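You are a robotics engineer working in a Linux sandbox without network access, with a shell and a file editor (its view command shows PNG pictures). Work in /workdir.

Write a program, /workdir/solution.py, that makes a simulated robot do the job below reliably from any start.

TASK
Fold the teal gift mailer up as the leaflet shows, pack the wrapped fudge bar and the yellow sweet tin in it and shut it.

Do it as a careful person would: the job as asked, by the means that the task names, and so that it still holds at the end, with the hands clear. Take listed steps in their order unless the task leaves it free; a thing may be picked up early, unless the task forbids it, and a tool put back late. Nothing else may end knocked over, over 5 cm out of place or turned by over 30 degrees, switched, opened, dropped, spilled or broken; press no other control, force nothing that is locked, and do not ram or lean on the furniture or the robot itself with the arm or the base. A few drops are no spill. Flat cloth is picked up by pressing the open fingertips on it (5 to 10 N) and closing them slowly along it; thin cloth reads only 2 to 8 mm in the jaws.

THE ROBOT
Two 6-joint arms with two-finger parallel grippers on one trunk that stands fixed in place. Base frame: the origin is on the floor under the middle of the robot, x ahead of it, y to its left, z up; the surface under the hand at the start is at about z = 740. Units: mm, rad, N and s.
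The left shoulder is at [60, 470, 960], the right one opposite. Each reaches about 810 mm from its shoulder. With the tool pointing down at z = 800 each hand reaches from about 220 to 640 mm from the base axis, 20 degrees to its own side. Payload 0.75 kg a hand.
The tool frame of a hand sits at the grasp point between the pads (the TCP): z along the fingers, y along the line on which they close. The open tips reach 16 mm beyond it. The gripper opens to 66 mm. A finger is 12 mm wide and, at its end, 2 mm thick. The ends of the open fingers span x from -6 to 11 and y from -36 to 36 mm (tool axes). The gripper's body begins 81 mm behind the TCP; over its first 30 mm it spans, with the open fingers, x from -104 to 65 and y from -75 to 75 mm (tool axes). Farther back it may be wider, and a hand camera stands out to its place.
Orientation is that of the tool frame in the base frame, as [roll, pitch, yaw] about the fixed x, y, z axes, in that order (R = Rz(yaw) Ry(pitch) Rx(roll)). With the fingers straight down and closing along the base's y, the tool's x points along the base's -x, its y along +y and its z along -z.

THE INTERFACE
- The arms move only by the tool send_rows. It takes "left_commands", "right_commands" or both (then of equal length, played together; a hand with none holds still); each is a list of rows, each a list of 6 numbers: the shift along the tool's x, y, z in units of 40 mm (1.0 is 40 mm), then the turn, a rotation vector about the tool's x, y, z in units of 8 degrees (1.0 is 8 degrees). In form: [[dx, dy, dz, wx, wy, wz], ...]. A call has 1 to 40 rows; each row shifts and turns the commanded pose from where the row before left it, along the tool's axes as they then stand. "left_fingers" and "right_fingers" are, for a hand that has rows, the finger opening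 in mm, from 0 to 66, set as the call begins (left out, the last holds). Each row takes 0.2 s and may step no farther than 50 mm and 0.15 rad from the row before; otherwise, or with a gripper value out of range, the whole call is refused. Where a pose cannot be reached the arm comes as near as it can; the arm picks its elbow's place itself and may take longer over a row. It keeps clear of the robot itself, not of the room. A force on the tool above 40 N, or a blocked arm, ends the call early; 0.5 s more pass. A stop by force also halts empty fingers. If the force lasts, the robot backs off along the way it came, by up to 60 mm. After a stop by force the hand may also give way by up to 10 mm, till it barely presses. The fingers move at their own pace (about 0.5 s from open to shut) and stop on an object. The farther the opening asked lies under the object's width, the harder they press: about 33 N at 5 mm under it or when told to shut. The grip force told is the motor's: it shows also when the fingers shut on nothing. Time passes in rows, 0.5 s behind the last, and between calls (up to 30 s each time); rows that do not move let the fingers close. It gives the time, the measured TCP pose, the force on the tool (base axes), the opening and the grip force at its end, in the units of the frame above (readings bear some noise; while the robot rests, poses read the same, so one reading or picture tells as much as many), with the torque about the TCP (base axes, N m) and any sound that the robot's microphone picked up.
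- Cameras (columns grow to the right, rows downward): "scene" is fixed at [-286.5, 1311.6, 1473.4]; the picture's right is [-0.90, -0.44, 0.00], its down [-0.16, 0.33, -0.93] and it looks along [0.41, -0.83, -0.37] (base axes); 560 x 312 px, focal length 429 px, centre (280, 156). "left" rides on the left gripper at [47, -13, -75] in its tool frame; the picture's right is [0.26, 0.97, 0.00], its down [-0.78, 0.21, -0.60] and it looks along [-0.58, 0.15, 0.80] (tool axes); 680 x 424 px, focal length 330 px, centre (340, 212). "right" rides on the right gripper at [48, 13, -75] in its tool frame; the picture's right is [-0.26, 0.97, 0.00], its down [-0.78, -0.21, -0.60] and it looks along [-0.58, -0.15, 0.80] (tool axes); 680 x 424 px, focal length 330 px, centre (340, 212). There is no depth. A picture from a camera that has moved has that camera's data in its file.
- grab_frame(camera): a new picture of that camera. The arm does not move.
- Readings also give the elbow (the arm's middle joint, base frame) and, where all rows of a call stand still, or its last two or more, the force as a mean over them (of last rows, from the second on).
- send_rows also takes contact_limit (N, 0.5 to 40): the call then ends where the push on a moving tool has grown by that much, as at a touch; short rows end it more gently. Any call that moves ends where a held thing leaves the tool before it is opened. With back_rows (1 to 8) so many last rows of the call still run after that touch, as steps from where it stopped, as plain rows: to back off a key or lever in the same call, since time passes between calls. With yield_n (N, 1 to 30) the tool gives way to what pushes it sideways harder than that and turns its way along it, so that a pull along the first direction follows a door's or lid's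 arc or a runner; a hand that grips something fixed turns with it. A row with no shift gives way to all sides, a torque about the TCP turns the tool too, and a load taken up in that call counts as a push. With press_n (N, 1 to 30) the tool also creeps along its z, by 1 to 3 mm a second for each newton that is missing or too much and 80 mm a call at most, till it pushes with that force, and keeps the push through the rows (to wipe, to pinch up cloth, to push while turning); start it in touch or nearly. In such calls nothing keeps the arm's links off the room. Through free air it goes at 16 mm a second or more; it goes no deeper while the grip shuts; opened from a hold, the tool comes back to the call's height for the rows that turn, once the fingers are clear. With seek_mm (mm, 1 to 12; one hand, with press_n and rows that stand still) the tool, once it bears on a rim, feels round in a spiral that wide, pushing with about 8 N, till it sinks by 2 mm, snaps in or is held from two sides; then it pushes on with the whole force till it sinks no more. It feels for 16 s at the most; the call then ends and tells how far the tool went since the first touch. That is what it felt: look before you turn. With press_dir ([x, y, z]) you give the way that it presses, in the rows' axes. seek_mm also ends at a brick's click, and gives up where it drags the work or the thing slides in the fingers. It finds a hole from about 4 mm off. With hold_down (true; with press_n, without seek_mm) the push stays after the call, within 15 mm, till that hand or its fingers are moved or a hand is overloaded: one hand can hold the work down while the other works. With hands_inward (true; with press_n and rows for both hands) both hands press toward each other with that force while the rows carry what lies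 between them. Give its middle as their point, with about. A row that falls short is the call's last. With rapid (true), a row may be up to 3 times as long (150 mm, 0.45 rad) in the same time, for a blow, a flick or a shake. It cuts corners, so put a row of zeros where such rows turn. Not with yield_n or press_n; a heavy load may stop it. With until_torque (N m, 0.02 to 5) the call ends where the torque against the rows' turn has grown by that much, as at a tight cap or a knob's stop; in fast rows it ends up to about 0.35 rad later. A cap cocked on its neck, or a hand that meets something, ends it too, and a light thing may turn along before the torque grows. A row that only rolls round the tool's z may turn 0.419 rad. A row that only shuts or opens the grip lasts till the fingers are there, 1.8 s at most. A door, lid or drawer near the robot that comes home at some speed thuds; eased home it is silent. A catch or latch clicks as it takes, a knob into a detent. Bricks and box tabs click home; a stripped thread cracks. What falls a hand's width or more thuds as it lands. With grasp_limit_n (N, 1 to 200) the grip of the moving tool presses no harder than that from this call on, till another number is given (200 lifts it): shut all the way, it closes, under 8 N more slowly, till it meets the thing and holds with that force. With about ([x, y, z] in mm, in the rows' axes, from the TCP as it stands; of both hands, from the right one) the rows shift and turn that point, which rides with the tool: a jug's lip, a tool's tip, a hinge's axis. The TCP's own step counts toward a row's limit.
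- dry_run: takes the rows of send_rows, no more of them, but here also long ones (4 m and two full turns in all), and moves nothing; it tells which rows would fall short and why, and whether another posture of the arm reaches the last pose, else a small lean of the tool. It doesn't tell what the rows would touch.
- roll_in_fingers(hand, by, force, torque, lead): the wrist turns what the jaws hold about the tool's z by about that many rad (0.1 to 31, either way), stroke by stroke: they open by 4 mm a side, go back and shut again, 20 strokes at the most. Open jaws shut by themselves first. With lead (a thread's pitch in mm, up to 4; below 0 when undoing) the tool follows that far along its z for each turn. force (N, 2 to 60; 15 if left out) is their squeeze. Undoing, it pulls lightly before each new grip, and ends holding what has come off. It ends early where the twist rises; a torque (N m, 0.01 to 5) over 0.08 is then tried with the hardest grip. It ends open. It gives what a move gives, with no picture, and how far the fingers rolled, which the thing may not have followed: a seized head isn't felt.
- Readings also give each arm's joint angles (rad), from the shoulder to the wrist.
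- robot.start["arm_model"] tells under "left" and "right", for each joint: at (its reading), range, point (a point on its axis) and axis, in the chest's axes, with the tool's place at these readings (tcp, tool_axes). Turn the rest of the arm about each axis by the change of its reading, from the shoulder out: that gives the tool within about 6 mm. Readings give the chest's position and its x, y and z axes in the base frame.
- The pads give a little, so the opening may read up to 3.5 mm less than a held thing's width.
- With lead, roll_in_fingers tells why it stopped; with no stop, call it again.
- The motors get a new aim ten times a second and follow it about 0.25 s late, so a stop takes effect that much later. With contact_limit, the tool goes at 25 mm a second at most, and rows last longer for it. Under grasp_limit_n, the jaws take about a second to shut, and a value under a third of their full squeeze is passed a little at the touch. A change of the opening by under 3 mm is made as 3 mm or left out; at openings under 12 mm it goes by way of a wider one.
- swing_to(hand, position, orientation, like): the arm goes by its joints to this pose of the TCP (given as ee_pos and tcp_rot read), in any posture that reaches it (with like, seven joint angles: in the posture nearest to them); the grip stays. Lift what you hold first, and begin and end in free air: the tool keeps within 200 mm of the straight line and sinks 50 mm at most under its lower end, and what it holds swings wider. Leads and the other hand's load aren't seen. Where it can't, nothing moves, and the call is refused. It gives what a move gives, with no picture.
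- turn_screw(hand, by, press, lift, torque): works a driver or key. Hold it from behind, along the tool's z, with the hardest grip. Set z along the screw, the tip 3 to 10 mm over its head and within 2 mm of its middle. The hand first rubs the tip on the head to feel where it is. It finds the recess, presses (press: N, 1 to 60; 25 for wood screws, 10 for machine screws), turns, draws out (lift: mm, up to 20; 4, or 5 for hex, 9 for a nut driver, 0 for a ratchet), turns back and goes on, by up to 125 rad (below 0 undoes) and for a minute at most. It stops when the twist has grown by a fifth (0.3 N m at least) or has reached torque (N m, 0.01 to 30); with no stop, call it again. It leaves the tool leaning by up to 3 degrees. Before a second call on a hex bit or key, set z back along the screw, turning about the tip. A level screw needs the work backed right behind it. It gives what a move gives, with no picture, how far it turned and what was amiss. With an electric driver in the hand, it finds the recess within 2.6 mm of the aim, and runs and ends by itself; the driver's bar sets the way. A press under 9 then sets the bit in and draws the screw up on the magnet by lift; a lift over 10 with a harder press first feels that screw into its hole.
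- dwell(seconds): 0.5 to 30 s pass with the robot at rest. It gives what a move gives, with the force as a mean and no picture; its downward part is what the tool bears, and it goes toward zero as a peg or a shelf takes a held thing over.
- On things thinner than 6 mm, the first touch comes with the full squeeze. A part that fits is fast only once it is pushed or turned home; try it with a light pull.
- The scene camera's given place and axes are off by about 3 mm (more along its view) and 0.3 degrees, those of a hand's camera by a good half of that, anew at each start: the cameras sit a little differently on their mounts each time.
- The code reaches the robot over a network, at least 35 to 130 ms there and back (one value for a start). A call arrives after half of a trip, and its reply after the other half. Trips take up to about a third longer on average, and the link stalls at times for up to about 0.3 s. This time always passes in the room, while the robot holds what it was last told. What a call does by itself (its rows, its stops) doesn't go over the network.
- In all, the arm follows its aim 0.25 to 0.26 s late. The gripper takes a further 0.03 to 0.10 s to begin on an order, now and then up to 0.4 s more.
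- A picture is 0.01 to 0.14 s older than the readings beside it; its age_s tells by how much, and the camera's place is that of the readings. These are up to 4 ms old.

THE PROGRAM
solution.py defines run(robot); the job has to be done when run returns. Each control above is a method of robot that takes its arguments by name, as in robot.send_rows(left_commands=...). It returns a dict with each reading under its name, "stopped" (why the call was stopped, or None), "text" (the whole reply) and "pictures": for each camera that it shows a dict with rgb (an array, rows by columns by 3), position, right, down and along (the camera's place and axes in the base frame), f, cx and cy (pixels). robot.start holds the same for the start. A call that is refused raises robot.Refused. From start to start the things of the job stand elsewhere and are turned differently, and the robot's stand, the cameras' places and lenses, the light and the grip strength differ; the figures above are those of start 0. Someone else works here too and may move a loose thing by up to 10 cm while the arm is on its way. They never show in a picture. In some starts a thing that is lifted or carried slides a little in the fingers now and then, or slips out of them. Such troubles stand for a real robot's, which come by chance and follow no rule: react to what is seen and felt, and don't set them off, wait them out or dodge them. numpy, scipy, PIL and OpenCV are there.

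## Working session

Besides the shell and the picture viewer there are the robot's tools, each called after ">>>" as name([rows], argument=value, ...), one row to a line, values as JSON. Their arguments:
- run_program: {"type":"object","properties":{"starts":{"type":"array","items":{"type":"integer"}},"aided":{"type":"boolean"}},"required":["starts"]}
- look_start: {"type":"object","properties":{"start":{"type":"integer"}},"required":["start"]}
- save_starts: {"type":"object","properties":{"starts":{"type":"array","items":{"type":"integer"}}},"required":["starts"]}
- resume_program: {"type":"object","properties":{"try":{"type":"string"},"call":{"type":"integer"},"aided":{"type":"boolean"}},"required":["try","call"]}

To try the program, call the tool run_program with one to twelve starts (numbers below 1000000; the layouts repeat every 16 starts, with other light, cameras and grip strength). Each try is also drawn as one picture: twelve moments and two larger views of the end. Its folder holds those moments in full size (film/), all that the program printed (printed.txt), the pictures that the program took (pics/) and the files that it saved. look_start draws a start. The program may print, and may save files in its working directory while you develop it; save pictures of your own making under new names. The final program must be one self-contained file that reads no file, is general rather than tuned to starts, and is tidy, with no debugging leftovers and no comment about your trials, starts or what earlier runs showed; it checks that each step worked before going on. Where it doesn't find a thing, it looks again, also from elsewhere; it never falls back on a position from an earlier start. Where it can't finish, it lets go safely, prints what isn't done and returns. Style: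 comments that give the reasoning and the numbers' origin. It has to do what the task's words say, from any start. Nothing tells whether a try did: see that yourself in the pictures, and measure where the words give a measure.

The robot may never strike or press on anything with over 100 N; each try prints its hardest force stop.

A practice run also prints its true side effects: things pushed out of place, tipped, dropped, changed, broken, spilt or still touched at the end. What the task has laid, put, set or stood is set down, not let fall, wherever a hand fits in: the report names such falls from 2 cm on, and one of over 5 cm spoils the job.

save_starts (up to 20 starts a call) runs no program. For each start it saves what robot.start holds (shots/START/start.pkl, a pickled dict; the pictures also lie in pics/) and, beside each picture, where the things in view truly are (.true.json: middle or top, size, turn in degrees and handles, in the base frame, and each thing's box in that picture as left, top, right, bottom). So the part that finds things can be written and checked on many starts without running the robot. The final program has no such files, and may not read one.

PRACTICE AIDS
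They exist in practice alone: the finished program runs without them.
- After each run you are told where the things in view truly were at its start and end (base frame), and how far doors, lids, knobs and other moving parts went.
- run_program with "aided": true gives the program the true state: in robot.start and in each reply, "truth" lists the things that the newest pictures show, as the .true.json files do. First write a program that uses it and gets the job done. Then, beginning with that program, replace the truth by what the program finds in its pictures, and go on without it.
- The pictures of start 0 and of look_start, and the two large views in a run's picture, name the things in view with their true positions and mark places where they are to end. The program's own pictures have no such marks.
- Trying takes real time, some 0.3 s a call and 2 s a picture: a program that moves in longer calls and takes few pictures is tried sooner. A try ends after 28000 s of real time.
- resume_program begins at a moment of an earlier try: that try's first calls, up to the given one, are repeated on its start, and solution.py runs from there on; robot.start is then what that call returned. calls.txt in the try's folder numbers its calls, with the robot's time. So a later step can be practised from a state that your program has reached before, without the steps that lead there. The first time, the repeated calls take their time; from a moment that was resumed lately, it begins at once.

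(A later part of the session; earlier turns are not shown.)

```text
truly, at the start (base frame, mm): teal gift mailer middle [269.0, -87.0, 741.0], turned -93.0 degrees; wrapped fudge bar middle [333.0, 211.0, 749.0], turned 22.0 degrees; teal gift mailer inside top [273.0, -87.0, 743.0], turned -93.0 degrees; yellow sweet tin middle [429.0, 111.0, 749.0], turned 6.0 degrees; teal gift mailer left inner wall middle [277.0, 99.0, 741.0], turned to 0.0 degrees (shut 90.0, open 0.0); teal gift mailer left wall top middle [276.0, 66.0, 741.0], turned to 0.0 degrees (shut 90.0, open 0.0); teal gift mailer back wall middle [353.0, -91.0, 741.0], turned to -0.0 degrees (shut 90.0, open 0.0); teal gift mailer front wall middle [185.0, -83.0, 741.0], turned to -0.0 degrees (shut 90.0, open 0.0); teal gift mailer left outer wall middle [274.0, 32.0, 741.0], turned to -0.0 degrees (shut 90.0, open 0.0); teal gift mailer left back ear middle [356.0, 18.0, 741.0], turned to 0.0 degrees (shut 90.0, open 0.0); teal gift mailer right outer wall middle [264.0, -206.0, 741.0], turned to -0.0 degrees (shut 90.0, open 0.0); teal gift mailer left front ear middle [191.0, 25.0, 741.0], turned to -0.0 degrees (shut 90.0, open 0.0); teal gift mailer right back ear middle [347.0, -199.0, 741.0], turned to 0.0 degrees (shut 90.0, open 0.0); teal gift mailer right front ear middle [182.0, -191.0, 741.0], turned to -0.0 degrees (shut 90.0, open 0.0); teal gift mailer lid middle [435.0, -94.0, 741.0], turned to -0.0 degrees (shut 90.0, open 0.0); teal gift mailer left lid wing middle [440.0, 5.0, 741.0], turned to 0.0 degrees (shut 90.0, open 0.0)
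truly, at the end (base frame, mm): teal gift mailer left wall top middle [390.0, 169.0, 803.0], turned to 88.5 degrees (shut 90.0, open 0.0); teal gift mailer left front ear middle [360.0, 171.0, 771.0], turned to 89.5 degrees (shut 90.0, open 0.0); teal gift mailer left lid wing middle [390.0, 156.0, 778.0], turned to 103.1 degrees (shut 90.0, open 0.0); teal gift mailer left outer wall middle [390.0, 172.0, 772.0], turned to 89.5 degrees (shut 90.0, open 0.0); teal gift mailer left inner wall middle [390.0, 165.0, 773.0], turned to 90.8 degrees (shut 90.0, open 0.0); teal gift mailer lid middle [385.0, 84.0, 800.0], turned to 91.3 degrees (shut 90.0, open 0.0); teal gift mailer front wall middle [331.0, 87.0, 772.0], turned to 89.2 degrees (shut 90.0, open 0.0); teal gift mailer tuck flap middle [334.0, 87.0, 771.0], turned to 88.2 degrees (shut 90.0, open 0.0); teal gift mailer back wall middle [438.0, 81.0, 772.0], turned to 91.2 degrees (shut 90.0, open 0.0); teal gift mailer right wall top middle [380.0, -1.0, 803.0], turned to 87.6 degrees (shut 90.0, open 0.0); teal gift mailer right lid wing middle [381.0, 7.0, 778.0], turned to 90.3 degrees (shut 90.0, open 0.0); teal gift mailer right inner wall middle [380.0, 3.0, 773.0], turned to 91.7 degrees (shut 90.0, open 0.0); teal gift mailer right outer wall middle [380.0, -4.0, 772.0], turned to 89.5 degrees (shut 90.0, open 0.0); leaflet middle [579.0, -583.0, 873.0], turned -79.0 degrees
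truly, parts that move: teal gift mailer left inner wall turns from 90 (shut) to 0 (open) degrees: 0 at the start, 0 to 115.9 on the way, 90.8 at the end; teal gift mailer left wall top turns from 90 (shut) to 0 (open) degrees: 0 at the start, -0.1 to 99.6 on the way, 88.5 at the end; teal gift mailer back wall turns from 90 (shut) to 0 (open) degrees: -0 at the start, -0 to 151.5 on the way, 91.2 at the end; teal gift mailer front wall turns from 90 (shut) to 0 (open) degrees: -0 at the start, -0 to 150.1 on the way, 89.2 at the end; teal gift mailer left outer wall turns from 90 (shut) to 0 (open) degrees: -0 at the start, -0.2 to 90.4 on the way, 89.5 at the end; teal gift mailer left back ear turns from 90 (shut) to 0 (open) degrees: 0 at the start, -38.2 to 156.3 on the way, 89.5 at the end; teal gift mailer right outer wall turns from 90 (shut) to 0 (open) degrees: -0 at the start, -0 to 90.4 on the way, 89.5 at the end; teal gift mailer left front ear turns from 90 (shut) to 0 (open) degrees: -0 at the start, -40.8 to 163.3 on the way, 89.5 at the end
done {'lT': 88, 'lFE': 90, 'lW': 103, 'lO': 90, 'lI': 91, 'LID': 91, 'lBE': 90, 'FW': 89, 'TF': 88, 'BW': 91, 'rT': 88, 'rW': 90}
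tries 18 trouble 0

start 19: the program ran to its end; ended at 1126 s after 527 calls; force stops 0; side effects: none; picture: runs/062_start19/film.png
truly, at the start (base frame, mm): teal gift mailer middle [379.0, -180.0, 741.0], turned -81.0 degrees; wrapped fudge bar middle [359.0, 131.0, 749.0], turned -33.0 degrees; teal gift mailer inside top [382.0, -179.0, 743.0], turned -81.0 degrees; yellow sweet tin middle [540.0, 78.0, 749.0], turned 23.0 degrees; teal gift mailer front wall middle [296.0, -193.0, 741.0], turned to 0.0 degrees (shut 90.0, open 0.0); teal gift mailer right outer wall middle [397.0, -298.0, 741.0], turned to -0.0 degrees (shut 90.0, open 0.0); teal gift mailer right front ear middle [314.0, -300.0, 741.0], turned to -0.0 degrees (shut 90.0, open 0.0); teal gift mailer left inner wall middle [349.0, 4.0, 741.0], turned to 0.0 degrees (shut 90.0, open 0.0); teal gift mailer right wall top middle [403.0, -331.0, 741.0], turned to 0.0 degrees (shut 90.0, open 0.0); teal gift mailer back wall middle [462.0, -167.0, 741.0], turned to -0.0 degrees (shut 90.0, open 0.0); teal gift mailer right back ear middle [477.0, -274.0, 741.0], turned to 0.0 degrees (shut 90.0, open 0.0); teal gift mailer left wall top middle [354.0, -29.0, 741.0], turned to 0.0 degrees (shut 90.0, open 0.0); teal gift mailer right inner wall middle [408.0, -364.0, 741.0], turned to 0.0 degrees (shut 90.0, open 0.0); teal gift mailer left front ear middle [280.0, -86.0, 741.0], turned to -0.0 degrees (shut 90.0, open 0.0); teal gift mailer left outer wall middle [360.0, -63.0, 741.0], turned to -0.0 degrees (shut 90.0, open 0.0); teal gift mailer left back ear middle [443.0, -60.0, 741.0], turned to 0.0 degrees (shut 90.0, open 0.0)
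truly, at the end (base frame, mm): teal gift mailer middle [377.0, 96.0, 741.0], turned -94.0 degrees; teal gift mailer left wall top middle [384.0, 181.0, 803.0], turned to 87.7 degrees (shut 90.0, open 0.0); teal gift mailer left front ear middle [353.0, 184.0, 771.0], turned to 89.5 degrees (shut 90.0, open 0.0); teal gift mailer left lid wing middle [384.0, 168.0, 778.0], turned to 103.2 degrees (shut 90.0, open 0.0); teal gift mailer lid middle [377.0, 96.0, 800.0], turned to 91.4 degrees (shut 90.0, open 0.0); teal gift mailer left outer wall middle [384.0, 185.0, 772.0], turned to 89.5 degrees (shut 90.0, open 0.0); teal gift mailer left inner wall middle [383.0, 178.0, 773.0], turned to 91.6 degrees (shut 90.0, open 0.0); teal gift mailer front wall middle [323.0, 101.0, 772.0], turned to 89.2 degrees (shut 90.0, open 0.0); teal gift mailer tuck flap middle [326.0, 100.0, 771.0], turned to 88.2 degrees (shut 90.0, open 0.0); teal gift mailer right wall top middle [370.0, 12.0, 802.0], turned to 92.0 degrees (shut 90.0, open 0.0); teal gift mailer back wall middle [430.0, 92.0, 772.0], turned to 91.2 degrees (shut 90.0, open 0.0); teal gift mailer right inner wall middle [371.0, 15.0, 772.0], turned to 87.3 degrees (shut 90.0, open 0.0); teal gift mailer right outer wall middle [370.0, 8.0, 772.0], turned to 89.6 degrees (shut 90.0, open 0.0); leaflet middle [605.0, -574.0, 873.0], turned -90.0 degrees
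truly, parts that move: teal gift mailer front wall turns from 90 (shut) to 0 (open) degrees: 0 at the start, 0 to 154.1 on the way, 89.2 at the end; teal gift mailer right outer wall turns from 90 (shut) to 0 (open) degrees: -0 at the start, -0 to 90.4 on the way, 89.6 at the end; teal gift mailer right front ear turns from 90 (shut) to 0 (open) degrees: -0 at the start, -55.6 to 154.8 on the way, 89.5 at the end; teal gift mailer left inner wall turns from 90 (shut) to 0 (open) degrees: 0 at the start, -0.1 to 118.7 on the way, 91.6 at the end; teal gift mailer right wall top turns from 90 (shut) to 0 (open) degrees: 0 at the start, -0.1 to 95.5 on the way, 92 at the end; teal gift mailer back wall turns from 90 (shut) to 0 (open) degrees: -0 at the start, -0 to 152.6 on the way, 91.2 at the end; teal gift mailer right back ear turns from 90 (shut) to 0 (open) degrees: 0 at the start, -41.7 to 157.2 on the way, 89.5 at the end; teal gift mailer left wall top turns from 90 (shut) to 0 (open) degrees: 0 at the start, -0.1 to 99.6 on the way, 87.7 at the end
Trying again: the tin is out of reach
Trying again: the tin is out of reach
Trying again: the tin is out of reach
Trying again: the tin is out of reach
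Trying again: the tin is out of reach
Trying again: the tin is out of reach
Trying again: the tin is out of reach
done {'lT': 88, 'lFE': 90, 'lW': 103, 'LID': 91, 'lO': 90, 'lI': 92, 'FW': 89, 'TF': 88, 'lBE': 90, 'rT': 92, 'BW': 91, 'rW': 91}
tries 18 trouble 7

start 21: the program ran to its end; ended at 1157 s after 506 calls; force stops 0; side effects: giftbox front is still touched; picture: runs/062_start21/film.png
truly, at the start (base frame, mm): teal gift mailer middle [304.0, -176.0, 741.0], turned -82.0 degrees; wrapped fudge bar middle [360.0, 157.0, 749.0], turned -10.0 degrees; teal gift mailer inside top [308.0, -176.0, 743.0], turned -82.0 degrees; yellow sweet tin middle [486.0, 172.0, 749.0], turned 43.0 degrees; teal gift mailer back wall middle [387.0, -165.0, 741.0], turned to -0.0 degrees (shut 90.0, open 0.0); teal gift mailer lid middle [469.0, -155.0, 741.0], turned to -0.0 degrees (shut 90.0, open 0.0); teal gift mailer right back ear middle [400.0, -273.0, 741.0], turned to 0.0 degrees (shut 90.0, open 0.0); teal gift mailer left back ear middle [371.0, -58.0, 741.0], turned to 0.0 degrees (shut 90.0, open 0.0); teal gift mailer right outer wall middle [319.0, -294.0, 741.0], turned to -0.0 degrees (shut 90.0, open 0.0); teal gift mailer right lid wing middle [482.0, -253.0, 741.0], turned to 0.0 degrees (shut 90.0, open 0.0); teal gift mailer left lid wing middle [456.0, -56.0, 741.0], turned to 0.0 degrees (shut 90.0, open 0.0); teal gift mailer left inner wall middle [279.0, 8.0, 741.0], turned to 0.0 degrees (shut 90.0, open 0.0); teal gift mailer left outer wall middle [288.0, -59.0, 741.0], turned to -0.0 degrees (shut 90.0, open 0.0); teal gift mailer front wall middle [221.0, -187.0, 741.0], turned to 0.0 degrees (shut 90.0, open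 0.0); teal gift mailer right wall top middle [324.0, -328.0, 741.0], turned to 0.0 degrees (shut 90.0, open 0.0); teal gift mailer left wall top middle [284.0, -25.0, 741.0], turned to 0.0 degrees (shut 90.0, open 0.0)
truly, at the end (base frame, mm): teal gift mailer middle [395.0, 5.0, 742.0], turned -91.0 degrees; wrapped fudge bar middle [296.0, 322.0, 749.0], turned -1.0 degrees; teal gift mailer inside top [399.0, 5.0, 743.0], turned -91.0 degrees; yellow sweet tin middle [317.0, 263.0, 749.0], turned 0.0 degrees; teal gift mailer front wall middle [340.0, 5.0, 772.0], turned to 87.4 degrees (shut 90.0, open 0.0); teal gift mailer left front ear middle [363.0, 100.0, 772.0], turned to 65.7 degrees (shut 90.0, open 0.0); teal gift mailer left outer wall middle [397.0, 124.0, 742.0], turned to 0.5 degrees (shut 90.0, open 0.0); teal gift mailer left back ear middle [429.0, 93.0, 772.0], turned to 79.5 degrees (shut 90.0, open 0.0); teal gift mailer back wall middle [451.0, 4.0, 772.0], turned to 85.5 degrees (shut 90.0, open 0.0); teal gift mailer left wall top middle [397.0, 157.0, 742.0], turned to 0.1 degrees (shut 90.0, open 0.0); teal gift mailer right front ear middle [362.0, -82.0, 772.0], turned to 84.1 degrees (shut 90.0, open 0.0); teal gift mailer lid middle [457.0, 4.0, 854.0], turned to 0.3 degrees (shut 90.0, open 0.0); teal gift mailer left lid wing middle [458.0, 103.0, 854.0], turned to 0.1 degrees (shut 90.0, open 0.0); teal gift mailer left inner wall middle [397.0, 191.0, 742.0], turned to 0.0 degrees (shut 90.0, open 0.0); teal gift mailer right inner wall middle [394.0, -95.0, 805.0], turned to 69.8 degrees (shut 90.0, open 0.0); teal gift mailer right back ear middle [426.0, -84.0, 772.0], turned to 82.5 degrees (shut 90.0, open 0.0)
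truly, parts that move: teal gift mailer back wall turns from 90 (shut) to 0 (open) degrees: -0 at the start, -0 to 147.9 on the way, 85.5 at the end; teal gift mailer lid turns from 90 (shut) to 0 (open) degrees: -0 at the start, -3.5 to 12 on the way, 0.3 at the end; teal gift mailer right back ear turns from 90 (shut) to 0 (open) degrees: 0 at the start, -26.6 to 153.2 on the way, 82.5 at the end; teal gift mailer left back ear turns from 90 (shut) to 0 (open) degrees: 0 at the start, -26.6 to 157.6 on the way, 79.5 at the end; teal gift mailer right outer wall turns from 90 (shut) to 0 (open) degrees: -0 at the start, -0 to 90.4 on the way, 49.8 at the end; teal gift mailer right lid wing turns from 90 (shut) to 0 (open) degrees: 0 at the start, -5.8 to 0.2 on the way, -0.3 at the end; teal gift mailer left lid wing turns from 90 (shut) to 0 (open) degrees: 0 at the start, 0 to 0.3 on the way, 0.1 at the end; teal gift mailer left inner wall turns from 90 (shut) to 0 (open) degrees: 0 at the start, -0.1 to 0.1 on the way, 0 at the end
Trying again: the left hand fell short
FAILED locking the right wall did not work [('experiment', 2129), ('job', 1974), ('<lambda>', 1966), ('fold_side', 1914), ('until', 1826)]
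tries 16 trouble 1

start 29: the program ran to its end; ended at 1067 s after 496 calls; force stops 0; side effects: none; picture: runs/062_start29/film.png
truly, at the start (base frame, mm): teal gift mailer middle [327.0, -157.0, 741.0], turned -77.0 degrees; wrapped fudge bar middle [303.0, 149.0, 749.0], turned 3.0 degrees; teal gift mailer inside top [331.0, -156.0, 743.0], turned -77.0 degrees; yellow sweet tin middle [497.0, 104.0, 749.0], turned 19.0 degrees; teal gift mailer right outer wall middle [354.0, -273.0, 741.0], turned to -0.0 degrees (shut 90.0, open 0.0); teal gift mailer left inner wall middle [285.0, 24.0, 741.0], turned to 0.0 degrees (shut 90.0, open 0.0); teal gift mailer back wall middle [409.0, -138.0, 741.0], turned to -0.0 degrees (shut 90.0, open 0.0); teal gift mailer right back ear middle [432.0, -244.0, 741.0], turned to 0.0 degrees (shut 90.0, open 0.0); teal gift mailer left wall top middle [293.0, -8.0, 741.0], turned to 0.0 degrees (shut 90.0, open 0.0); teal gift mailer right wall top middle [361.0, -306.0, 741.0], turned to 0.0 degrees (shut 90.0, open 0.0); teal gift mailer left back ear middle [383.0, -33.0, 741.0], turned to 0.0 degrees (shut 90.0, open 0.0); teal gift mailer front wall middle [245.0, -176.0, 741.0], turned to 0.0 degrees (shut 90.0, open 0.0); teal gift mailer right front ear middle [271.0, -281.0, 741.0], turned to -0.0 degrees (shut 90.0, open 0.0); teal gift mailer left outer wall middle [300.0, -41.0, 741.0], turned to -0.0 degrees (shut 90.0, open 0.0); teal gift mailer right inner wall middle [369.0, -338.0, 741.0], turned to 0.0 degrees (shut 90.0, open 0.0); teal gift mailer left lid wing middle [467.0, -23.0, 741.0], turned to 0.0 degrees (shut 90.0, open 0.0)
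truly, at the end (base frame, mm): teal gift mailer left wall top middle [378.0, 171.0, 803.0], turned to 88.0 degrees (shut 90.0, open 0.0); teal gift mailer left front ear middle [348.0, 173.0, 771.0], turned to 89.5 degrees (shut 90.0, open 0.0); teal gift mailer left lid wing middle [378.0, 159.0, 778.0], turned to 98.6 degrees (shut 90.0, open 0.0); teal gift mailer lid middle [372.0, 86.0, 800.0], turned to 91.3 degrees (shut 90.0, open 0.0); teal gift mailer left outer wall middle [378.0, 174.0, 772.0], turned to 89.5 degrees (shut 90.0, open 0.0); teal gift mailer left inner wall middle [378.0, 167.0, 773.0], turned to 91.3 degrees (shut 90.0, open 0.0); teal gift mailer front wall middle [318.0, 90.0, 772.0], turned to 89.2 degrees (shut 90.0, open 0.0); teal gift mailer tuck flap middle [321.0, 90.0, 771.0], turned to 88.3 degrees (shut 90.0, open 0.0); teal gift mailer back wall middle [424.0, 82.0, 772.0], turned to 91.2 degrees (shut 90.0, open 0.0); teal gift mailer right wall top middle [365.0, 1.0, 803.0], turned to 87.6 degrees (shut 90.0, open 0.0); teal gift mailer right lid wing middle [366.0, 9.0, 778.0], turned to 90.4 degrees (shut 90.0, open 0.0); teal gift mailer right front ear middle [335.0, 3.0, 771.0], turned to 89.5 degrees (shut 90.0, open 0.0); leaflet middle [529.0, -542.0, 873.0], turned -92.0 degrees; teal gift mailer right inner wall middle [365.0, 5.0, 773.0], turned to 91.7 degrees (shut 90.0, open 0.0); teal gift mailer right outer wall middle [365.0, -3.0, 772.0], turned to 89.5 degrees (shut 90.0, open 0.0)
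truly, parts that move: teal gift mailer right outer wall turns from 90 (shut) to 0 (open) degrees: -0 at the start, -0 to 90.4 on the way, 89.5 at the end; teal gift mailer left inner wall turns from 90 (shut) to 0 (open) degrees: 0 at the start, -0.1 to 116.8 on the way, 91.3 at the end; teal gift mailer back wall turns from 90 (shut) to 0 (open) degrees: -0 at the start, -0 to 150.2 on the way, 91.2 at the end; teal gift mailer right back ear turns from 90 (shut) to 0 (open) degrees: 0 at the start, -33.6 to 158.5 on the way, 89.5 at the end; teal gift mailer left wall top turns from 90 (shut) to 0 (open) degrees: 0 at the start, -0.1 to 99.6 on the way, 88 at the end; teal gift mailer right wall top turns from 90 (shut) to 0 (open) degrees: 0 at the start, 0 to 94.1 on the way, 87.6 at the end; teal gift mailer left back ear turns from 90 (shut) to 0 (open) degrees: 0 at the start, -33.6 to 159.5 on the way, 89.5 at the end; teal gift mailer front wall turns from 90 (shut) to 0 (open) degrees: 0 at the start, 0 to 154.7 on the way, 89.2 at the end
done {'lT': 88, 'lFE': 90, 'lW': 99, 'LID': 91, 'lO': 90, 'lI': 91, 'lBE': 90, 'FW': 89, 'TF': 88, 'BW': 91, 'rT': 88, 'rW': 90}
tries 18 trouble 0
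```

```bash
cd /workdir && mkdir -p bak/062 && cp -r src bak/062/; echo 12; grep -av "telling" runs/062_start12/log.txt | sed -n '/mark 6/,$p' | cut -c1-190 | head -60; echo 21; grep -av "telling" runs/062_start21/log.txt | sed -n '/== creasing the back/,$p' | cut -c1-170 | head -150
```

```text
12
mark 6 427
== folding the tuck flap
427 dropped |  | 368,94,-5
430 seen 1 0.000 x 372(+1) y 95(+2) yaw -6(-1)
434 lid held 2.0 r[ 79 -51 116] e[2 1 2] |  | 367,94,-5
435 upright r[ 50 -52 122] e[2 0 2] | BW 90 LID 3 | 369,94,-6
437 seen 1 0.000 x 374(+2) y 94(+0) yaw -6(+0) LID 2(-1)
442 pinched 2.0 l[ 35  52 201] e[0 0 1] | TF 13 | 369,95,-6 tilt 1
443 50 l[ 17  53 188] e[1 1 1] | LID 4 TF 48 | 369,94,-6
444 90 l[ 10  52 164] e[0 0 1] | TF 88 | 370,94,-5
445 120 l[ 15  52 147] e[0 0 2] | TF 118 | 370,93,-5
446 145 l[ 27  52 137] e[0 0 2] | TF 143 lW -14 | 370,94,-6
448 off l[-11 143 167] e[-1 -2 -2] | LID 3 TF 74 lW -1 | 370,94,-6
450 seen 1 0.000 x 374(+2) y 93(-0) yaw -6(+0) TF 74(+0)
mark folding the tuck flap 450
== folding the wings
455 30 l[ 64 114 123] e[3 3 2] | lW 21 | 366,94,-4 tilt 1
456 60 l[ 50 101 121] e[3 5 1] | lW 51 | 365,93,-3 tilt 1
457 95 l[ 45  78 120] e[3 4 1] | LID 2 lW 92 | 366,92,-4 tilt 1
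458 125 l[ 49  57 121] e[0 3 1] | lW 126 | 367,93,-4 tilt 1
459 pinched 5.0 l[ 50  53 120] e[1 1 0] | lW 172 | 372,92,-6 tilt 1
461 dropped r[  53 -144  123] e[4 0 3] |  | 371,90,-5 tilt 1
463 seen 1 0.000 x 374(+0) y 90(+1) yaw -4(+0) lFE 83(-7) lW 173(+1)?
465 seen 2 0.000 x 373(-1) y 90(+1) yaw -4(+0) lFE 82(-7) lW 173(+1)?
468 30 r[  69 -115  123] e[ 8 -4  2] | rW 20 | 368,89,-6
469 60 r[  62 -106  120] e[ 15 -10   0] | rW 27 | 366,91,-8
470 95 r[ 61 -86 117] e[ 19 -13  -2] | rW 35 | 364,99,-13
471 125 r[ 73 -72 117] e[ 25 -18  -3] | rW 22 | 369,105,-12
472 pinched 0.0 r[ 67 -66 115] e[ 18 -14  -5] | rW 31 | 383,100,-2
TROUBLE the wing is not in the fingers
478 seen 1 0.000 x 374(+2) y 88(+1) yaw -5(+0) LID -1(+5) lFE 84(-5) lW 170(+67)? rW 18(+1)
480 seen 2 0.000 x 374(+1) y 88(+1) yaw -5(+0) LID -1(+4) lFE 85(-5) lW 168(+64)? rW 18(+2)
== folding the wings
TROUBLE the left hand cannot reach [374. 217. 929.]
486 seen 1 0.000 x 374(+2) y 88(+1) yaw -5(+0) LID -1(+4) lFE 85(-4) lW 167(+63)? rW 18(+1)
488 seen 2 0.000 x 374(+1) y 88(+0) yaw -5(+0) LID -0(+5) lFE 85(-5) lW 164(+60)? rW 18(+1)
== folding the wings
TROUBLE the left hand cannot reach [419. 237. 912.]
494 seen 1 0.000 x 374(+2) y 88(+1) yaw -5(+0) LID -1(+5) lFE 85(-4) lBE 85(-4) lW 164(+60)? rW 18(+1)
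496 seen 2 0.000 x 374(+1) y 88(+1) yaw -5(+0) LID -1(+4) lFE 85(-4) lBE 85(-4) lW 162(+58)? rW 18(+2)
== folding the wings
TROUBLE the left hand cannot reach [374. 217. 929.]
502 seen 1 0.000 x 374(+1) y 88(+1) yaw -5(+0) LID -1(+5) lBE 85(-4) lW 161(+58)? rW 18(+1)
504 seen 2 0.000 x 374(+1) y 88(+1) yaw -5(+0) LID -1(+4) lBE 85(-4) lW 161(+57)? rW 18(+2)
FAILED folding the wings did not work [('experiment', 2129), ('job', 1974), ('<lambda>', 1968), ('shut_lid', 1957), ('until', 1826)]
21
== creasing the back wall
168 felt 130 l[ 10 -46  56] e[  9 -11   5] r[-51 -79   4] e[18 -9 35] | BW 130 LID -4 rO 2 rBE -2 rW -6 | 420,-44,75 tilt 4
169 felt 136 l[  9 -42  47] e[  2 -13  12] r[-51 -79   4] e[18 -9 35] | BW 135 LID 0 lBE -1 rW -1 | 418,-46,77
170 felt 140 l[ 11 -39  40] e[  1 -14  15] r[-51 -79   4] e[18 -9 35] | BW 138 lBE -7 rBE -7 | 418,-46,77
170 pinned 140 l[ 11 -40  40] e[  1 -14  15] r[-50 -80   4] e[18 -9 35] |  | 418,-46,77
173 down -7 l[ -3 -40  26] e[ -7 -25  42] | BW 145 TF 13 lBE -17 rBE -17 | 414,-66,74
175 off l[154 -52  47] e[-1 -2  1] r[-361   24  287] e[-2  1 -2] | BW 86 lBE -10 rO 0 rBE -10 | 405,-88,69
176 back l[153 -53 109] e[-1 -2  2] |  | 405,-88,69
179 seen 1 0.000 x 406(+3) y -85(-0) yaw 70(-0) BW 86(-0) LID 0(-0) lBE -11(-1) rBE -10(-1)
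mark creasing the back wall 179
== raising the front wall
191 (10, 45, 45, 60) l[18 75  3] e[-16 -16  35] r[-86  50  36] e[-3 -2 -1] | FW 14 | 405,-88,69
192 (30, 47, 45, 60) l[18 75  3] e[-16 -16  35] r[-81  50  50] e[-2 -2 -2] | FW 28 | 405,-88,69
193 (60, 48, 45, 60) l[18 75  3] e[-16 -16  35] r[-71  50  64] e[-7 -2 -7] | FW 49 | 406,-87,70
194 (90, 48, 45, 55) l[18 75  3] e[-16 -16  35] r[-42  50  74] e[-5 -2 -3] | FW 86 | 406,-87,70
195 short 15 l[18 75  3] e[-15 -16  35] r[-6 47 61] e[-4 -7 -1] | FW 133 | 406,-87,70
196 short 2 l[20 74  3] e[-14 -17  35] r[ 4 44 54] e[ -4 -10   4] | FW 144 lFE -19 rFE -19 | 409,-83,72
197 short -2 l[20 74  3] e[-13 -17  35] r[ 6 44 52] e[ -3 -10   5] | FW 148 lFE -32 rFE -32 | 409,-83,72
200 front r[-80  44 150] e[-1 -4  0] | FW 85 BW 85 lFE -18 rFE -18 | 409,-82,72
203 seen 1 0.000 x 409(+3) y -79(-1) yaw 73(-0) FW 85(+1) lFE -19(-1) rFE -18(+0)
mark raising the front wall 203
mark 2 203
== folding the left front ear
205 seen 1 0.000 x 409(+3) y -79(-0) yaw 73(-0)
211 gripped 2.0 r[-55 -37  33] e[0 1 1] | FW 87 BW 84 | 409,-81,72
212 carried r[-55 -39  33] e[ 0 -1  1] | BW 82 | 408,-22,0
214 seen 1 0.000 x 406(+2) y -18(+0) yaw 1(+0)
220 10 l[-50 126  22] e[ 1  3 -4] | lFE 8 | 409,-21,0
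221 60 l[-20 113  18] e[ 4  7 -6] | lFE 49 | 410,-22,-1
222 100 l[-9 90 16] e[ 9 10 -5] | lFE 82 | 410,-22,-1
223 158 l[-24  60  12] e[15  8 -5] | lFE 143 | 410,-22,-1
224 ear l[-16 154  46] e[ 9  6 -4] r[-54 -38  33] e[2 1 1] | lFE 72 | 410,-21,-1
227 seen 1 0.002 x 408(+2) y -21(-4) yaw 0(+0) lFE 84(+11)?
229 seen 2 0.001 x 408(+2) y -20(-2) yaw 0(+0) lFE 84(+12)?
mark folding the left front ear 229
== folding the left back ear
235 10 l[ 55 125  27] e[2 2 1] | BW 87 lBE 19 | 410,-20,0
236 60 l[ 27 107  27] e[2 1 1] | BW 88 lBE 63 | 410,-20,0
237 100 l[20 82 23] e[0 1 0] | BW 85 lBE 99 | 410,-20,0
238 158 l[39 51 19] e[ 0 -1  1] | BW 76 lFE 80 lBE 158 | 410,-21,-1
239 ear l[ 24 147  51] e[ 0 -1 -2] r[-56 -36  33] e[2 2 1] | lFE 66 lBE 80 | 410,-20,0
241 seen 1 0.000 x 408(+2) y -19(-2) yaw 0(+0) lFE 84(+18) lBE 82(+2)
mark folding the left back ear 241
== folding the right front ear
247 seen 1 0.000 x 408(+1) y -19(-2) yaw 0(+0) lFE 84(+18)
253 gripped 2.0 l[-55  39  32] e[0 1 0] |  | 407,-20,0
254 carried l[-58  39  34] e[-3  1  2] |  | 408,91,-1 tilt 1
256 seen 1 0.000 x 405(+2) y 93(-2) yaw -0(-0) lFE 84(+18)
261 10 r[ -54 -124   26] e[-4 -1 -1] | rFE 9 | 409,94,0 tilt 1
262 60 r[ -28 -108   21] e[-5 -3 -1] | FW 86 rFE 46 | 410,95,1 tilt 2
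263 100 r[-16 -85  17] e[ 1 -4 -2] | rFE 84 | 410,95,1 tilt 2
264 158 r[-34 -56  15] e[ 4 -5 -1] | rFE 151 | 408,94,-1 tilt 2
265 ear l[-51  40  35] e[-3  4  3] r[ -24 -148   49] e[1 0 0] | rFE 77 | 408,94,-1 tilt 2
268 seen 1 0.000 x 405(+1) y 95(-2) yaw 0(-0) lFE 84(+18) rFE 84(+7)?
270 seen 2 0.000 x 405(+2) y 95(-2) yaw 0(-0) lFE 84(+18) rFE 84(+7)?
mark folding the right front ear 270
== folding the right back ear
276 10 r[  62 -127   28] e[ 5 -4  1] | rBE 12 | 408,94,0 tilt 2
277 60 r[  34 -110   30] e[ 5 -4  1] | BW 82 rBE 51 | 409,95,0 tilt 2
278 100 r[ 24 -85  26] e[ 1 -4 -1] | BW 83 rBE 90 | 408,95,0 tilt 2
279 158 r[ 40 -53  18] e[-2 -2 -2] | BW 75 rBE 153 | 410,95,0 tilt 2
280 ear l[-50  39  36] e[-2  4  4] r[  28 -149   56] e[ 1 -1  0] | rBE 78 | 409,95,0 tilt 2
282 seen 1 0.000 x 410(+6) y 96(-2) yaw 0(-0) lFE 84(+18) rFE 84(+7) rBE 81(+3)
mark folding the right back ear 282
== standing the back wall
284 stood r[ 14 -67 127] e[ 7 -1  1] | BW 93 LID 2 | 408,94,-1 tilt 3
285 off r[  68 -147  148] e[ 4 -1  0] | BW 86 | 408,94,-1 tilt 3
287 seen 1 0.000 x 405(+1) y 95(-1) yaw -0(-1) BW 84(-2) LID 0(-1) lFE 84(+18) rFE 84(+8)
mark standing the back wall 287
mark 3 287
== raising the right wall
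291 lifted l[-49  35  44] e[ 0 -2  6] r[   1 -216   34] e[1 0 0] | FW 83 BW 85 lO 5 | 411,89,-1 tilt 6
292 under l[-49  36  44] e[-1 -2  6] r[   0 -173   39] e[0 1 1] |  | 410,89,-1 tilt 6
293 5 r[   0 -173   39] e[0 1 1] | FW 88 lO 1 rO 7 rT 3 rI 3 | 406,91,-1
294 30 r[   0 -164   77] e[ 0 -2 -4] | rO 23 rT 6 rI 6 | 406,91,-1 tilt 1
295 60 r[   2 -127  119] e[ 2 -1 -2] | BW 82 rO 54 rT 8 rFE 85 rBE 81 | 406,91,-1
296 90 r[  2 -75 137] e[ 2 -1  1] | LID 1 rO 85 rFE 89 rBE 88 | 406,91,-1
297 up r[  5 -31 126] e[ 5 -3 -1] | rO 90 rT 42 rI 12 rFE 90 rBE 90 | 406,91,-1
298 side r[   3 -185  143] e[3 1 1] | BW 80 rT 18 rI 1 rFE 83 | 406,91,-1
300 seen 1 0.000 x 404(+3) y 93(-1) yaw -0(-0) lFE 84(+18) rO 44(+1) rT 15? rI 5?
302 seen 2 0.000 x 404(+4) y 93(-1) yaw -0(-0) lFE 84(+18) rO 43(-0) rT 19? rI 2?
mark raising the right wall 302
== locking the right wall
304 carried l[-49  38  32] e[-1  1 -1] | rO 40 rFE 82 rBE 78 | 395,-2,-1
306 seen 1 0.000 x 393(+2) y -0(-1) yaw 0(-0) lFE 84(+18)
309 over r[  0 -67  57] e[2 0 2] | BW 79 rO 90 rT 50 rI 38 rFE 90 rBE 91 | 395,-2,-1
310 (42, 46, 15, 50) r[  0 -65  42] e[2 1 2] | rT 71 rI 44 rBE 94 | 395,-2,-1
311 (50, 30, 0, 40) r[  1 -68  32] e[3 2 2] | BW 80 rT 74 rI 65 | 395,-2,0
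312 (61, 32, 0, 29) r[  2 -73  33] e[4 2 1] | rO 88 rT 72 rI 78 rBE 89 | 396,-1,0
   STOP 313 stopped in row 1 (right hand): the held thing left the tool; the commanded pose is now the measured one
314 (71, 36, 0, 19) r[ -1 -78  35] e[ 1  2 -1] | rI 93 | 395,0,-1 tilt 1
316 pinched 8.2 r[ -3 -81  36] e[-1  4 -2] | rO 90 rT 69 rI 111 | 394,0,-1 tilt 1
317 tilted r[ -2 -83  34] e[ 9 12 17] | BW 82 rT 70 | 393,0,-1
320 pinched 8.2 r[ -4 -81  37] e[-2  4 -1] | rT 67 rI 113 | 394,1,-1
321 tilted r[ -4 -82  36] e[ 9 12 18] | rT 69 rI 111 | 394,1,-1
324 pinched 8.2 r[ -4 -80  38] e[-2  5  0] |  | 394,1,-1
325 tilted r[ -4 -82  37] e[ 8 12 19] | rT 72 rI 108 | 394,1,-1
328 pinched 8.2 r[ -7 -80  38] e[-5  5  0] | rT 65 rI 115 | 394,1,-1
329 tilted r[ -7 -82  37] e[ 8 11 19] | rT 67 rI 113 | 394,1,-1
332 pinched 8.2 r[ -6 -80  37] e[-4  5 -1] | FW 86 rT 68 rI 112 | 395,1,-1
333 tilted r[ -6 -82  36] e[ 8 12 19] | rT 71 rI 109 | 395,1,-1
336 pinched 8.2 r[ -6 -80  37] e[-4  5 -1] | rT 69 rI 111 | 395,1,-1
337 tilted r[ -6 -82  37] e[ 8 12 18] | rT 71 rI 109 | 395,1,-1
340 pinched 8.2 r[ -6 -80  37] e[-4  5 -1] | rT 68 rI 112 | 395,2,-1
341 tilted r[ -6 -81  36] e[ 8 12 19] | rT 71 rI 109 | 395,2,-1
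344 pinched 8.2 r[ -6 -80  37] e[-4  5 -1] | rT 68 rI 112 | 396,2,-1
345 tilted r[ -6 -81  37] e[ 8 12 19] | rT 71 rI 109 | 395,2,-1
347 open r[ -4 -83  81] e[-2  2 -4] | rO 51 rT 40 rI 68 rFE 84 rBE 80 | 395,2,-1
351 pressed r[ -2 -83  66] e[13 13 27] | rO 49 rT 39 rI 79 | 395,2,-1
352 off r[ -3 -83 103] e[-1 -1 -4] | rI 68 | 395,2,-1
354 seen 1 0.000 x 392(+1) y 4(-1) yaw -0(-0) FW 89(+2) BW 82(-0) lFE 84(+18) rO 54 rT 52? rI 58?
356 seen 2 0.000 x 393(+2) y 4(-1) yaw -0(-0) FW 88(+1) BW 83(+0) lFE 84(+18) rO 48 rT 51? rI 57(-11)?
== locking the right wall
359 over r[  0 -74  53] e[ 2 -3 -1] | BW 84 rO 83 rT 40 rFE 89 rBE 88 | 395,2,-1
360 (42, 46, 15, 50) r[  1 -68  41] e[ 3 -2  2] | rO 84 rT 45 rI 77 | 395,2,-1
361 (50, 30, 0, 40) r[  1 -71  32] e[ 3 -1  2] | FW 87 rO 86 rT 52 rI 90 | 395,2,-1
362 (61, 32, 0, 29) r[  2 -76  32] e[4 0 0] | rO 88 rT 56 rI 96 | 395,3,0
363 (71, 36, 0, 19) r[  2 -80  36] e[4 1 0] | rO 89 rT 58 rI 105 rBE 89 | 396,3,0 tilt 1
365 pinched 8.2 r[  0 -83  39] e[2 2 1] | rO 90 rT 63 rI 117 rFE 90 | 395,3,0
366 tilted r[ -1 -85  38] e[ 8 10 18] | rT 65 rI 114 | 395,2,-1
369 pinched 8.2 r[ -1 -83  41] e[1 2 3] |  | 395,3,-1
370 tilted r[ -1 -85  40] e[ 8 10 18] | rT 67 rI 113 | 395,3,-1
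373 pinched 8.2 r[ -1 -83  41] e[1 2 3] | rT 65 rI 115 | 395,3,-1
374 tilted r[ -1 -85  40] e[ 9 10 18] | rT 67 rI 113 | 395,3,-1
377 pinched 8.2 r[ -2 -83  40] e[0 2 2] | rT 65 rI 115 | 395,3,-1
378 tilted r[ -2 -85  39] e[ 8 11 18] | rT 67 rI 113 | 395,3,-1
381 pinched 8.2 r[ -1 -83  40] e[1 2 2] | rT 70 rI 110 | 395,3,-1
382 tilted r[ -1 -85  39] e[ 8 11 18] | rT 73 rI 108 | 395,3,-1
385 pinched 8.6 r[  0 -83  40] e[2 2 2] | rT 66 rI 114 | 395,3,-1
386 tilted r[  0 -85  39] e[ 9 11 18] | rT 67 rI 113 | 395,3,-1
389 pinched 8.2 r[  0 -83  40] e[2 2 2] |  | 395,3,-1
390 tilted r[  0 -85  39] e[ 8 11 18] |  | 395,3,-1
393 pinched 8.2 r[ -1 -83  40] e[1 2 2] | rT 66 rI 114 | 395,3,-1
394 tilted r[ -1 -84  39] e[ 9 11 18] | rT 68 rI 112 | 395,3,-1
396 open r[  0 -86  85] e[ 2 -1  0] | rO 51 rT 41 rI 69 rFE 84 rBE 81 | 394,3,-1
400 pressed r[ -2 -83  66] e[13 13 28] | rT 39 rI 80 | 394,3,-1
401 off r[ -4 -84 103] e[-2 -1 -3] | rO 50 rI 69 | 394,3,-1
403 seen 1 0.003 x 391(+1) y 5(-1) yaw -0(-0) FW 89(+2) BW 84(-0) lFE 84(+18) rO 59 rT 85? rI 91?
405 seen 2 0.000 x 392(+2) y 5(-1) yaw -0(-0) FW 89(+1) BW 84(+0) lFE 84(+18) rO 52 rT 49? rI 58(-11)?
== locking the right wall
408 over r[ -3 -76  53] e[-1 -4 -1] | BW 87 rO 80 rT 41 rI 70 rFE 88 rBE 88 | 394,3,-1
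409 (42, 46, 15, 50) r[ -1 -68  37] e[ 1 -1 -2] | rO 83 rT 47 rI 79 | 394,3,-1
410 (50, 30, 0, 40) r[  0 -70  30] e[2 0 0] | rO 86 rT 52 rI 91 | 394,3,-1
411 (61, 32, 0, 29) r[  0 -75  31] e[ 2  0 -1] | rO 88 rT 56 rI 98 | 395,4,-1
412 (71, 36, 0, 19) r[  0 -79  36] e[2 1 0] | rO 89 rT 58 rI 106 rFE 89 rBE 89 | 395,4,0 tilt 1
414 pinched 7.9 r[ -1 -83  37] e[ 1  2 -1] | rO 90 rT 63 rI 117 | 395,4,0
415 tilted r[ -1 -85  36] e[ 8 11 18] | rT 65 rI 115 | 395,4,-1
418 pinched 8.2 r[ -3 -83  38] e[-1  2  0] | BW 86 rT 67 rI 113 | 395,4,-1
419 tilted r[ -3 -85  37] e[ 9 11 18] | rT 69 rI 111 | 395,4,-1
422 pinched 8.2 r[ -3 -83  38] e[-1  2  0] | rT 71 rI 109 | 395,3,-1
```

```bash
cd /workdir && echo 19; grep -av "telling" runs/062_start19/log.txt | sed -n '1,/mark 1/p' | cut -c1-150; grep -a -B6 -A6 TROUBLE runs/062_start0/log.txt | cut -c1-170; for d in runs/062*; do echo $d; grep -a "pinned\|[0-9] down -\?[0-9]\|[0-9] off l" $d/log.txt | head -4 | cut -c1-130; done
```

```text
19
calibration 14 [] 116
gauge [7.9 1.  0. ] -0.6
mark 0 32
35 spot fudge [365. 127.] -34 [-3.3 -1.4] -1
37 spot fudge [365. 129.] -34 [-3.5  1.4] 0
37 spot tin [544.  75.] 22 [-5.   1.6] 0
39 spot tin [544.  72.] 23 [-4.4 -1.1] 1
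39 spot fudge [364. 128.] -35 [-4.  -0.5] -1
41 spot fudge [364. 128.] -36 [-4.  -0.3] -2
43 picked fudge 36.0 |  | 379,-180,9
49 spot fudge [297. 323.] 2 [-6.4 -0.7] -1
51 spot tin [546.  74.] 22 [-3.1  0.8] 0
TROUBLE the tin is out of reach
58 spot tin [545.  74.] 22 [-3.3  1.2] 0
TROUBLE the tin is out of reach
65 spot tin [545.  75.] 22 [-3.4  1.5] 0
TROUBLE the tin is out of reach
72 spot tin [546.  74.] 22 [-3.2  1.3] 0
TROUBLE the tin is out of reach
79 spot tin [546.  74.] 22 [-3.1  1.1] 0
TROUBLE the tin is out of reach
86 spot tin [545.  74.] 22 [-3.4  1.2] 0
TROUBLE the tin is out of reach
93 spot tin [545.  74.] 23 [-3.5  1.4] 0
TROUBLE the tin is out of reach
100 spot tin [545.  74.] 22 [-3.3  1.2] -1
102 spot tin [545.  73.] 23 [-3.8 -0.5] 1
105 picked tin 45.4 |  | 379,-180,9
111 spot fudge [298. 324.] 0 [-5.3 -1.1] -1
111 spot tin [294. 263.] -1 [-4.8 -0.9] -1
mark 1 111
   telling 0 0
444 seen 1 0.000 x 379(+3) y 91(+0) yaw -5(-1) lFE 84(-6) rT 88(-5) rI 93(+7)
448 lid held 1.9 r[ 78 -51 112] e[ 0  0 -2] |  | 378,92,-4
449 upright r[ 48 -50 119] e[ 2  2 -1] | BW 90 LID 4 | 378,94,-5
   telling 4656 16256
451 seen 1 0.000 x 376(+1) y 94(+1) yaw -5(+0) LID 3(-0) rT 88(-5) rI 93(+7)
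TROUBLE a hand was held up on its way
   telling 4512 8496
458 seen 1 0.000 x 382(+7) y 95(+1) yaw -5(+0) FW 84(-5) TF 10(-2) rT 88(-5) rI 93(+7)
== folding the tuck flap
461 pinched 1.8 l[ 29  53 200] e[0 1 0] |  | 379,96,-5 tilt 1
462 50 l[ 11  51 187] e[ 2 -1  2] | TF 49 | 382,95,-5 tilt 2
463 90 l[  4  51 164] e[ 1 -1  3] | TF 89 | 382,95,-5 tilt 1
runs/062_start0
141 off l[222   6 182] e[2 1 1] r[14 -1  3] e[15 -8 26] | BW 51 LID 1 TF 15 | 424,-51,74
174 pinned 138 l[  8 -38  45] e[ 2 -8 10] r[-50 -81   4] e[ 20 -10  36] |  | 432,-32,75
177 down 1 l[ -4 -40  34] e[ -7 -25  50] | BW 148 TF 11 lBE -22 rBE -22 | 434,-40,76
179 off l[152 -50  47] e[-2  0  1] r[-372   32  287] e[-2  4 -3] | BW 88 lBE -18 rBE -18 | 425,-62,72
runs/062_start11
139 off l[224   3 183] e[ 4 -2  2] r[15  0  4] e[16 -7 27] | BW 52 LID 1 TF 16 | 415,-54,73
160 pinned 139 l[ 16 -37  37] e[  7 -11  11] r[-50 -81   4] e[ 19 -11  35] |  | 416,-48,77
163 down -7 l[  1 -39  26] e[ -3 -24  42] | BW 145 lBE -18 rBE -18 | 414,-65,75
165 off l[153 -50  48] e[-1  0  2] r[-359   15  286] e[-3  0 -4] | BW 86 lBE -10 rBE -10 | 404,-88,69
runs/062_start12
134 off l[223   5 180] e[ 3  0 -1] r[16  0  3] e[16 -8 27] | BW 51 LID 1 TF 15 | 412,-52,72
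167 pinned 137 l[  7 -38  48] e[ 1 -9 12] r[-50 -80   5] e[20 -9 36] |  | 421,-32,72
170 down 1 l[ -1 -44  34] e[ -4 -29  50] | BW 147 lBE -21 rBE -21 | 420,-40,70
172 off l[153 -50  49] e[-1  0  3] r[-370   10  286] e[-1  0 -4] | BW 87 lBE -13 rBE -13 | 406,-65,66
runs/062_start19
174 off l[221   3 181] e[ 1 -2  0] r[15 -2  3] e[15 -9 26] | BW 51 LID 1 TF 16 | 404,-55,74
194 pinned 138 l[  8 -38  46] e[ 1 -8 11] r[-48 -83   4] e[ 20 -13  33] |  | 408,-45,74
197 down 2 l[ -4 -40  35] e[ -8 -24  52] | BW 148 LID 3 lBE -23 rBE -23 | 410,-52,74
199 off l[153 -51  47] e[-1 -1  1] r[-351   15  286] e[-1  1 -4] | BW 89 LID 1 lBE -19 rBE -19 | 404,-75,70
runs/062_start21
135 off l[224   2 182] e[ 4 -4  0] r[16 -3  4] e[ 17 -11  27] | BW 51 LID 1 TF 15 | 415,-58,74
170 pinned 140 l[ 11 -40  40] e[  1 -14  15] r[-50 -80   4] e[18 -9 35] |  | 418,-46,77
173 down -7 l[ -3 -40  26] e[ -7 -25  42] | BW 145 TF 13 lBE -17 rBE -17 | 414,-66,74
175 off l[154 -52  47] e[-1 -2  1] r[-361   24  287] e[-2  1 -2] | BW 86 lBE -10 rO 0 rBE -10 | 405,-88,69
runs/062_start26
139 off l[225   5 178] e[ 5  0 -3] r[14  0  3] e[15 -7 27] | BW 52 LID 1 TF 16 | 423,-57,72
161 pinned 140 l[ 11 -36  40] e[  2 -10  14] r[-49 -80   4] e[ 20 -10  35] |  | 427,-48,73
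164 down -2 l[ -2 -40  31] e[ -6 -25  48] | BW 148 TF 14 lBE -24 rBE -24 | 429,-57,72
166 off l[155 -50  47] e[1 0 1] r[-363   17  289] e[-4 -3 -1] | BW 88 lBE -17 rBE -17 | 419,-81,67
runs/062_start29
125 off l[224   3 182] e[ 4 -3  0] r[14 -2  4] e[15 -9 27] | BW 51 LID 1 TF 16 | 405,-60,73
150 pinned 140 l[ 11 -38  40] e[  2 -12  14] r[-50 -80   5] e[19 -9 34] |  | 408,-53,73
153 down -4 l[ -2 -41  29] e[ -6 -26  46] | BW 147 TF 13 lBE -23 rBE -23 | 408,-67,71
155 off l[156 -53  49] e[ 2 -3  3] r[-354   13  290] e[-3  0  0] | BW 88 lBE -14 rBE -14 | 399,-90,66
runs/062_start4
159 off l[222   5 184] e[ 2 -1  3] r[16 -2  4] e[16 -9 27] | BW 52 LID 1 TF 18 | 422,-57,74
208 pinned 137 l[  8 -37  47] e[ 1 -8 12] r[-49 -82   5] e[ 19 -12  35] |  | 419,-45,75
211 down 2 l[ -3 -39  35] e[ -7 -24  52] | BW 147 lBE -21 rBE -21 | 420,-53,76
213 off l[152 -49  48] e[-2  1  2] r[-354   18  290] e[-1  1  0] | BW 88 lBE -16 rBE -16 | 412,-77,71
runs/062_start6
172 off l[225   4 180] e[ 5 -1 -2] r[16 -1  3] e[17 -8 27] | BW 52 LID 1 TF 15 | 426,-50,72
213 pinned 138 l[  7 -37  47] e[ 1 -8 12] r[-50 -81   4] e[ 19 -10  34] |  | 416,-47,73
216 down 2 l[ -5 -39  35] e[ -8 -24  51] | BW 147 lBE -20 rBE -20 | 417,-56,74
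218 off l[149 -50  50] e[-5  0  4] r[-354    2  289] e[ 0 -1 -1] | BW 88 lBE -14 rBE -14 | 406,-84,71
runs/062_start7
148 off l[221   4 180] e[ 2 -1 -2] r[17  1  3] e[17 -6 26] | BW 50 LID 1 TF 16 | 414,-47,73
184 pinned 141 l[ 12 -36  38] e[  3 -11  12] r[-49 -80   3] e[ 20 -10  35] |  | 421,-32,75
187 down -3 l[  1 -39  30] e[ -3 -24  46] | BW 148 TF 13 lBE -25 rBE -25 | 422,-44,75
189 off l[154 -52  47] e[ 0 -2  2] r[-370   19  288] e[-4 -4 -2] | BW 89 lBE -17 rBE -17 | 414,-68,71
runs/062_start8
127 off l[221   2 181] e[ 1 -3 -1] r[15 -1  4] e[16 -9 27] | BW 51 LID 1 TF 15 | 420,-50,73
164 pinned 138 l[  7 -39  46] e[  1 -10  11] r[-48 -82   5] e[ 21 -11  36] |  | 427,-32,73
167 down -1 l[ -2 -41  32] e[ -5 -27  48] | BW 147 lBE -21 rBE -21 | 426,-42,71
169 off l[151 -51  48] e[-3 -1  2] r[-371   10  285] e[-2 -2 -5] | BW 88 lBE -15 rBE -15 | 414,-66,66
runs/062_start9
118 off l[222   3 182] e[ 2 -3  1] r[17  0  4] e[17 -7 27] | BW 50 LID 1 TF 15 | 420,-51,74
143 pinned 137 l[  8 -38  46] e[ 2 -9 11] r[-50 -79   4] e[19 -9 35] |  | 422,-42,76
146 down 1 l[ -3 -39  34] e[ -7 -24  50] | BW 147 lBE -22 rBE -22 | 422,-53,74
148 off l[150 -49  47] e[-4  1  1] r[-360   25  289] e[-3  0 -1] | BW 88 lBE -16 rBE -16 | 412,-78,69
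```

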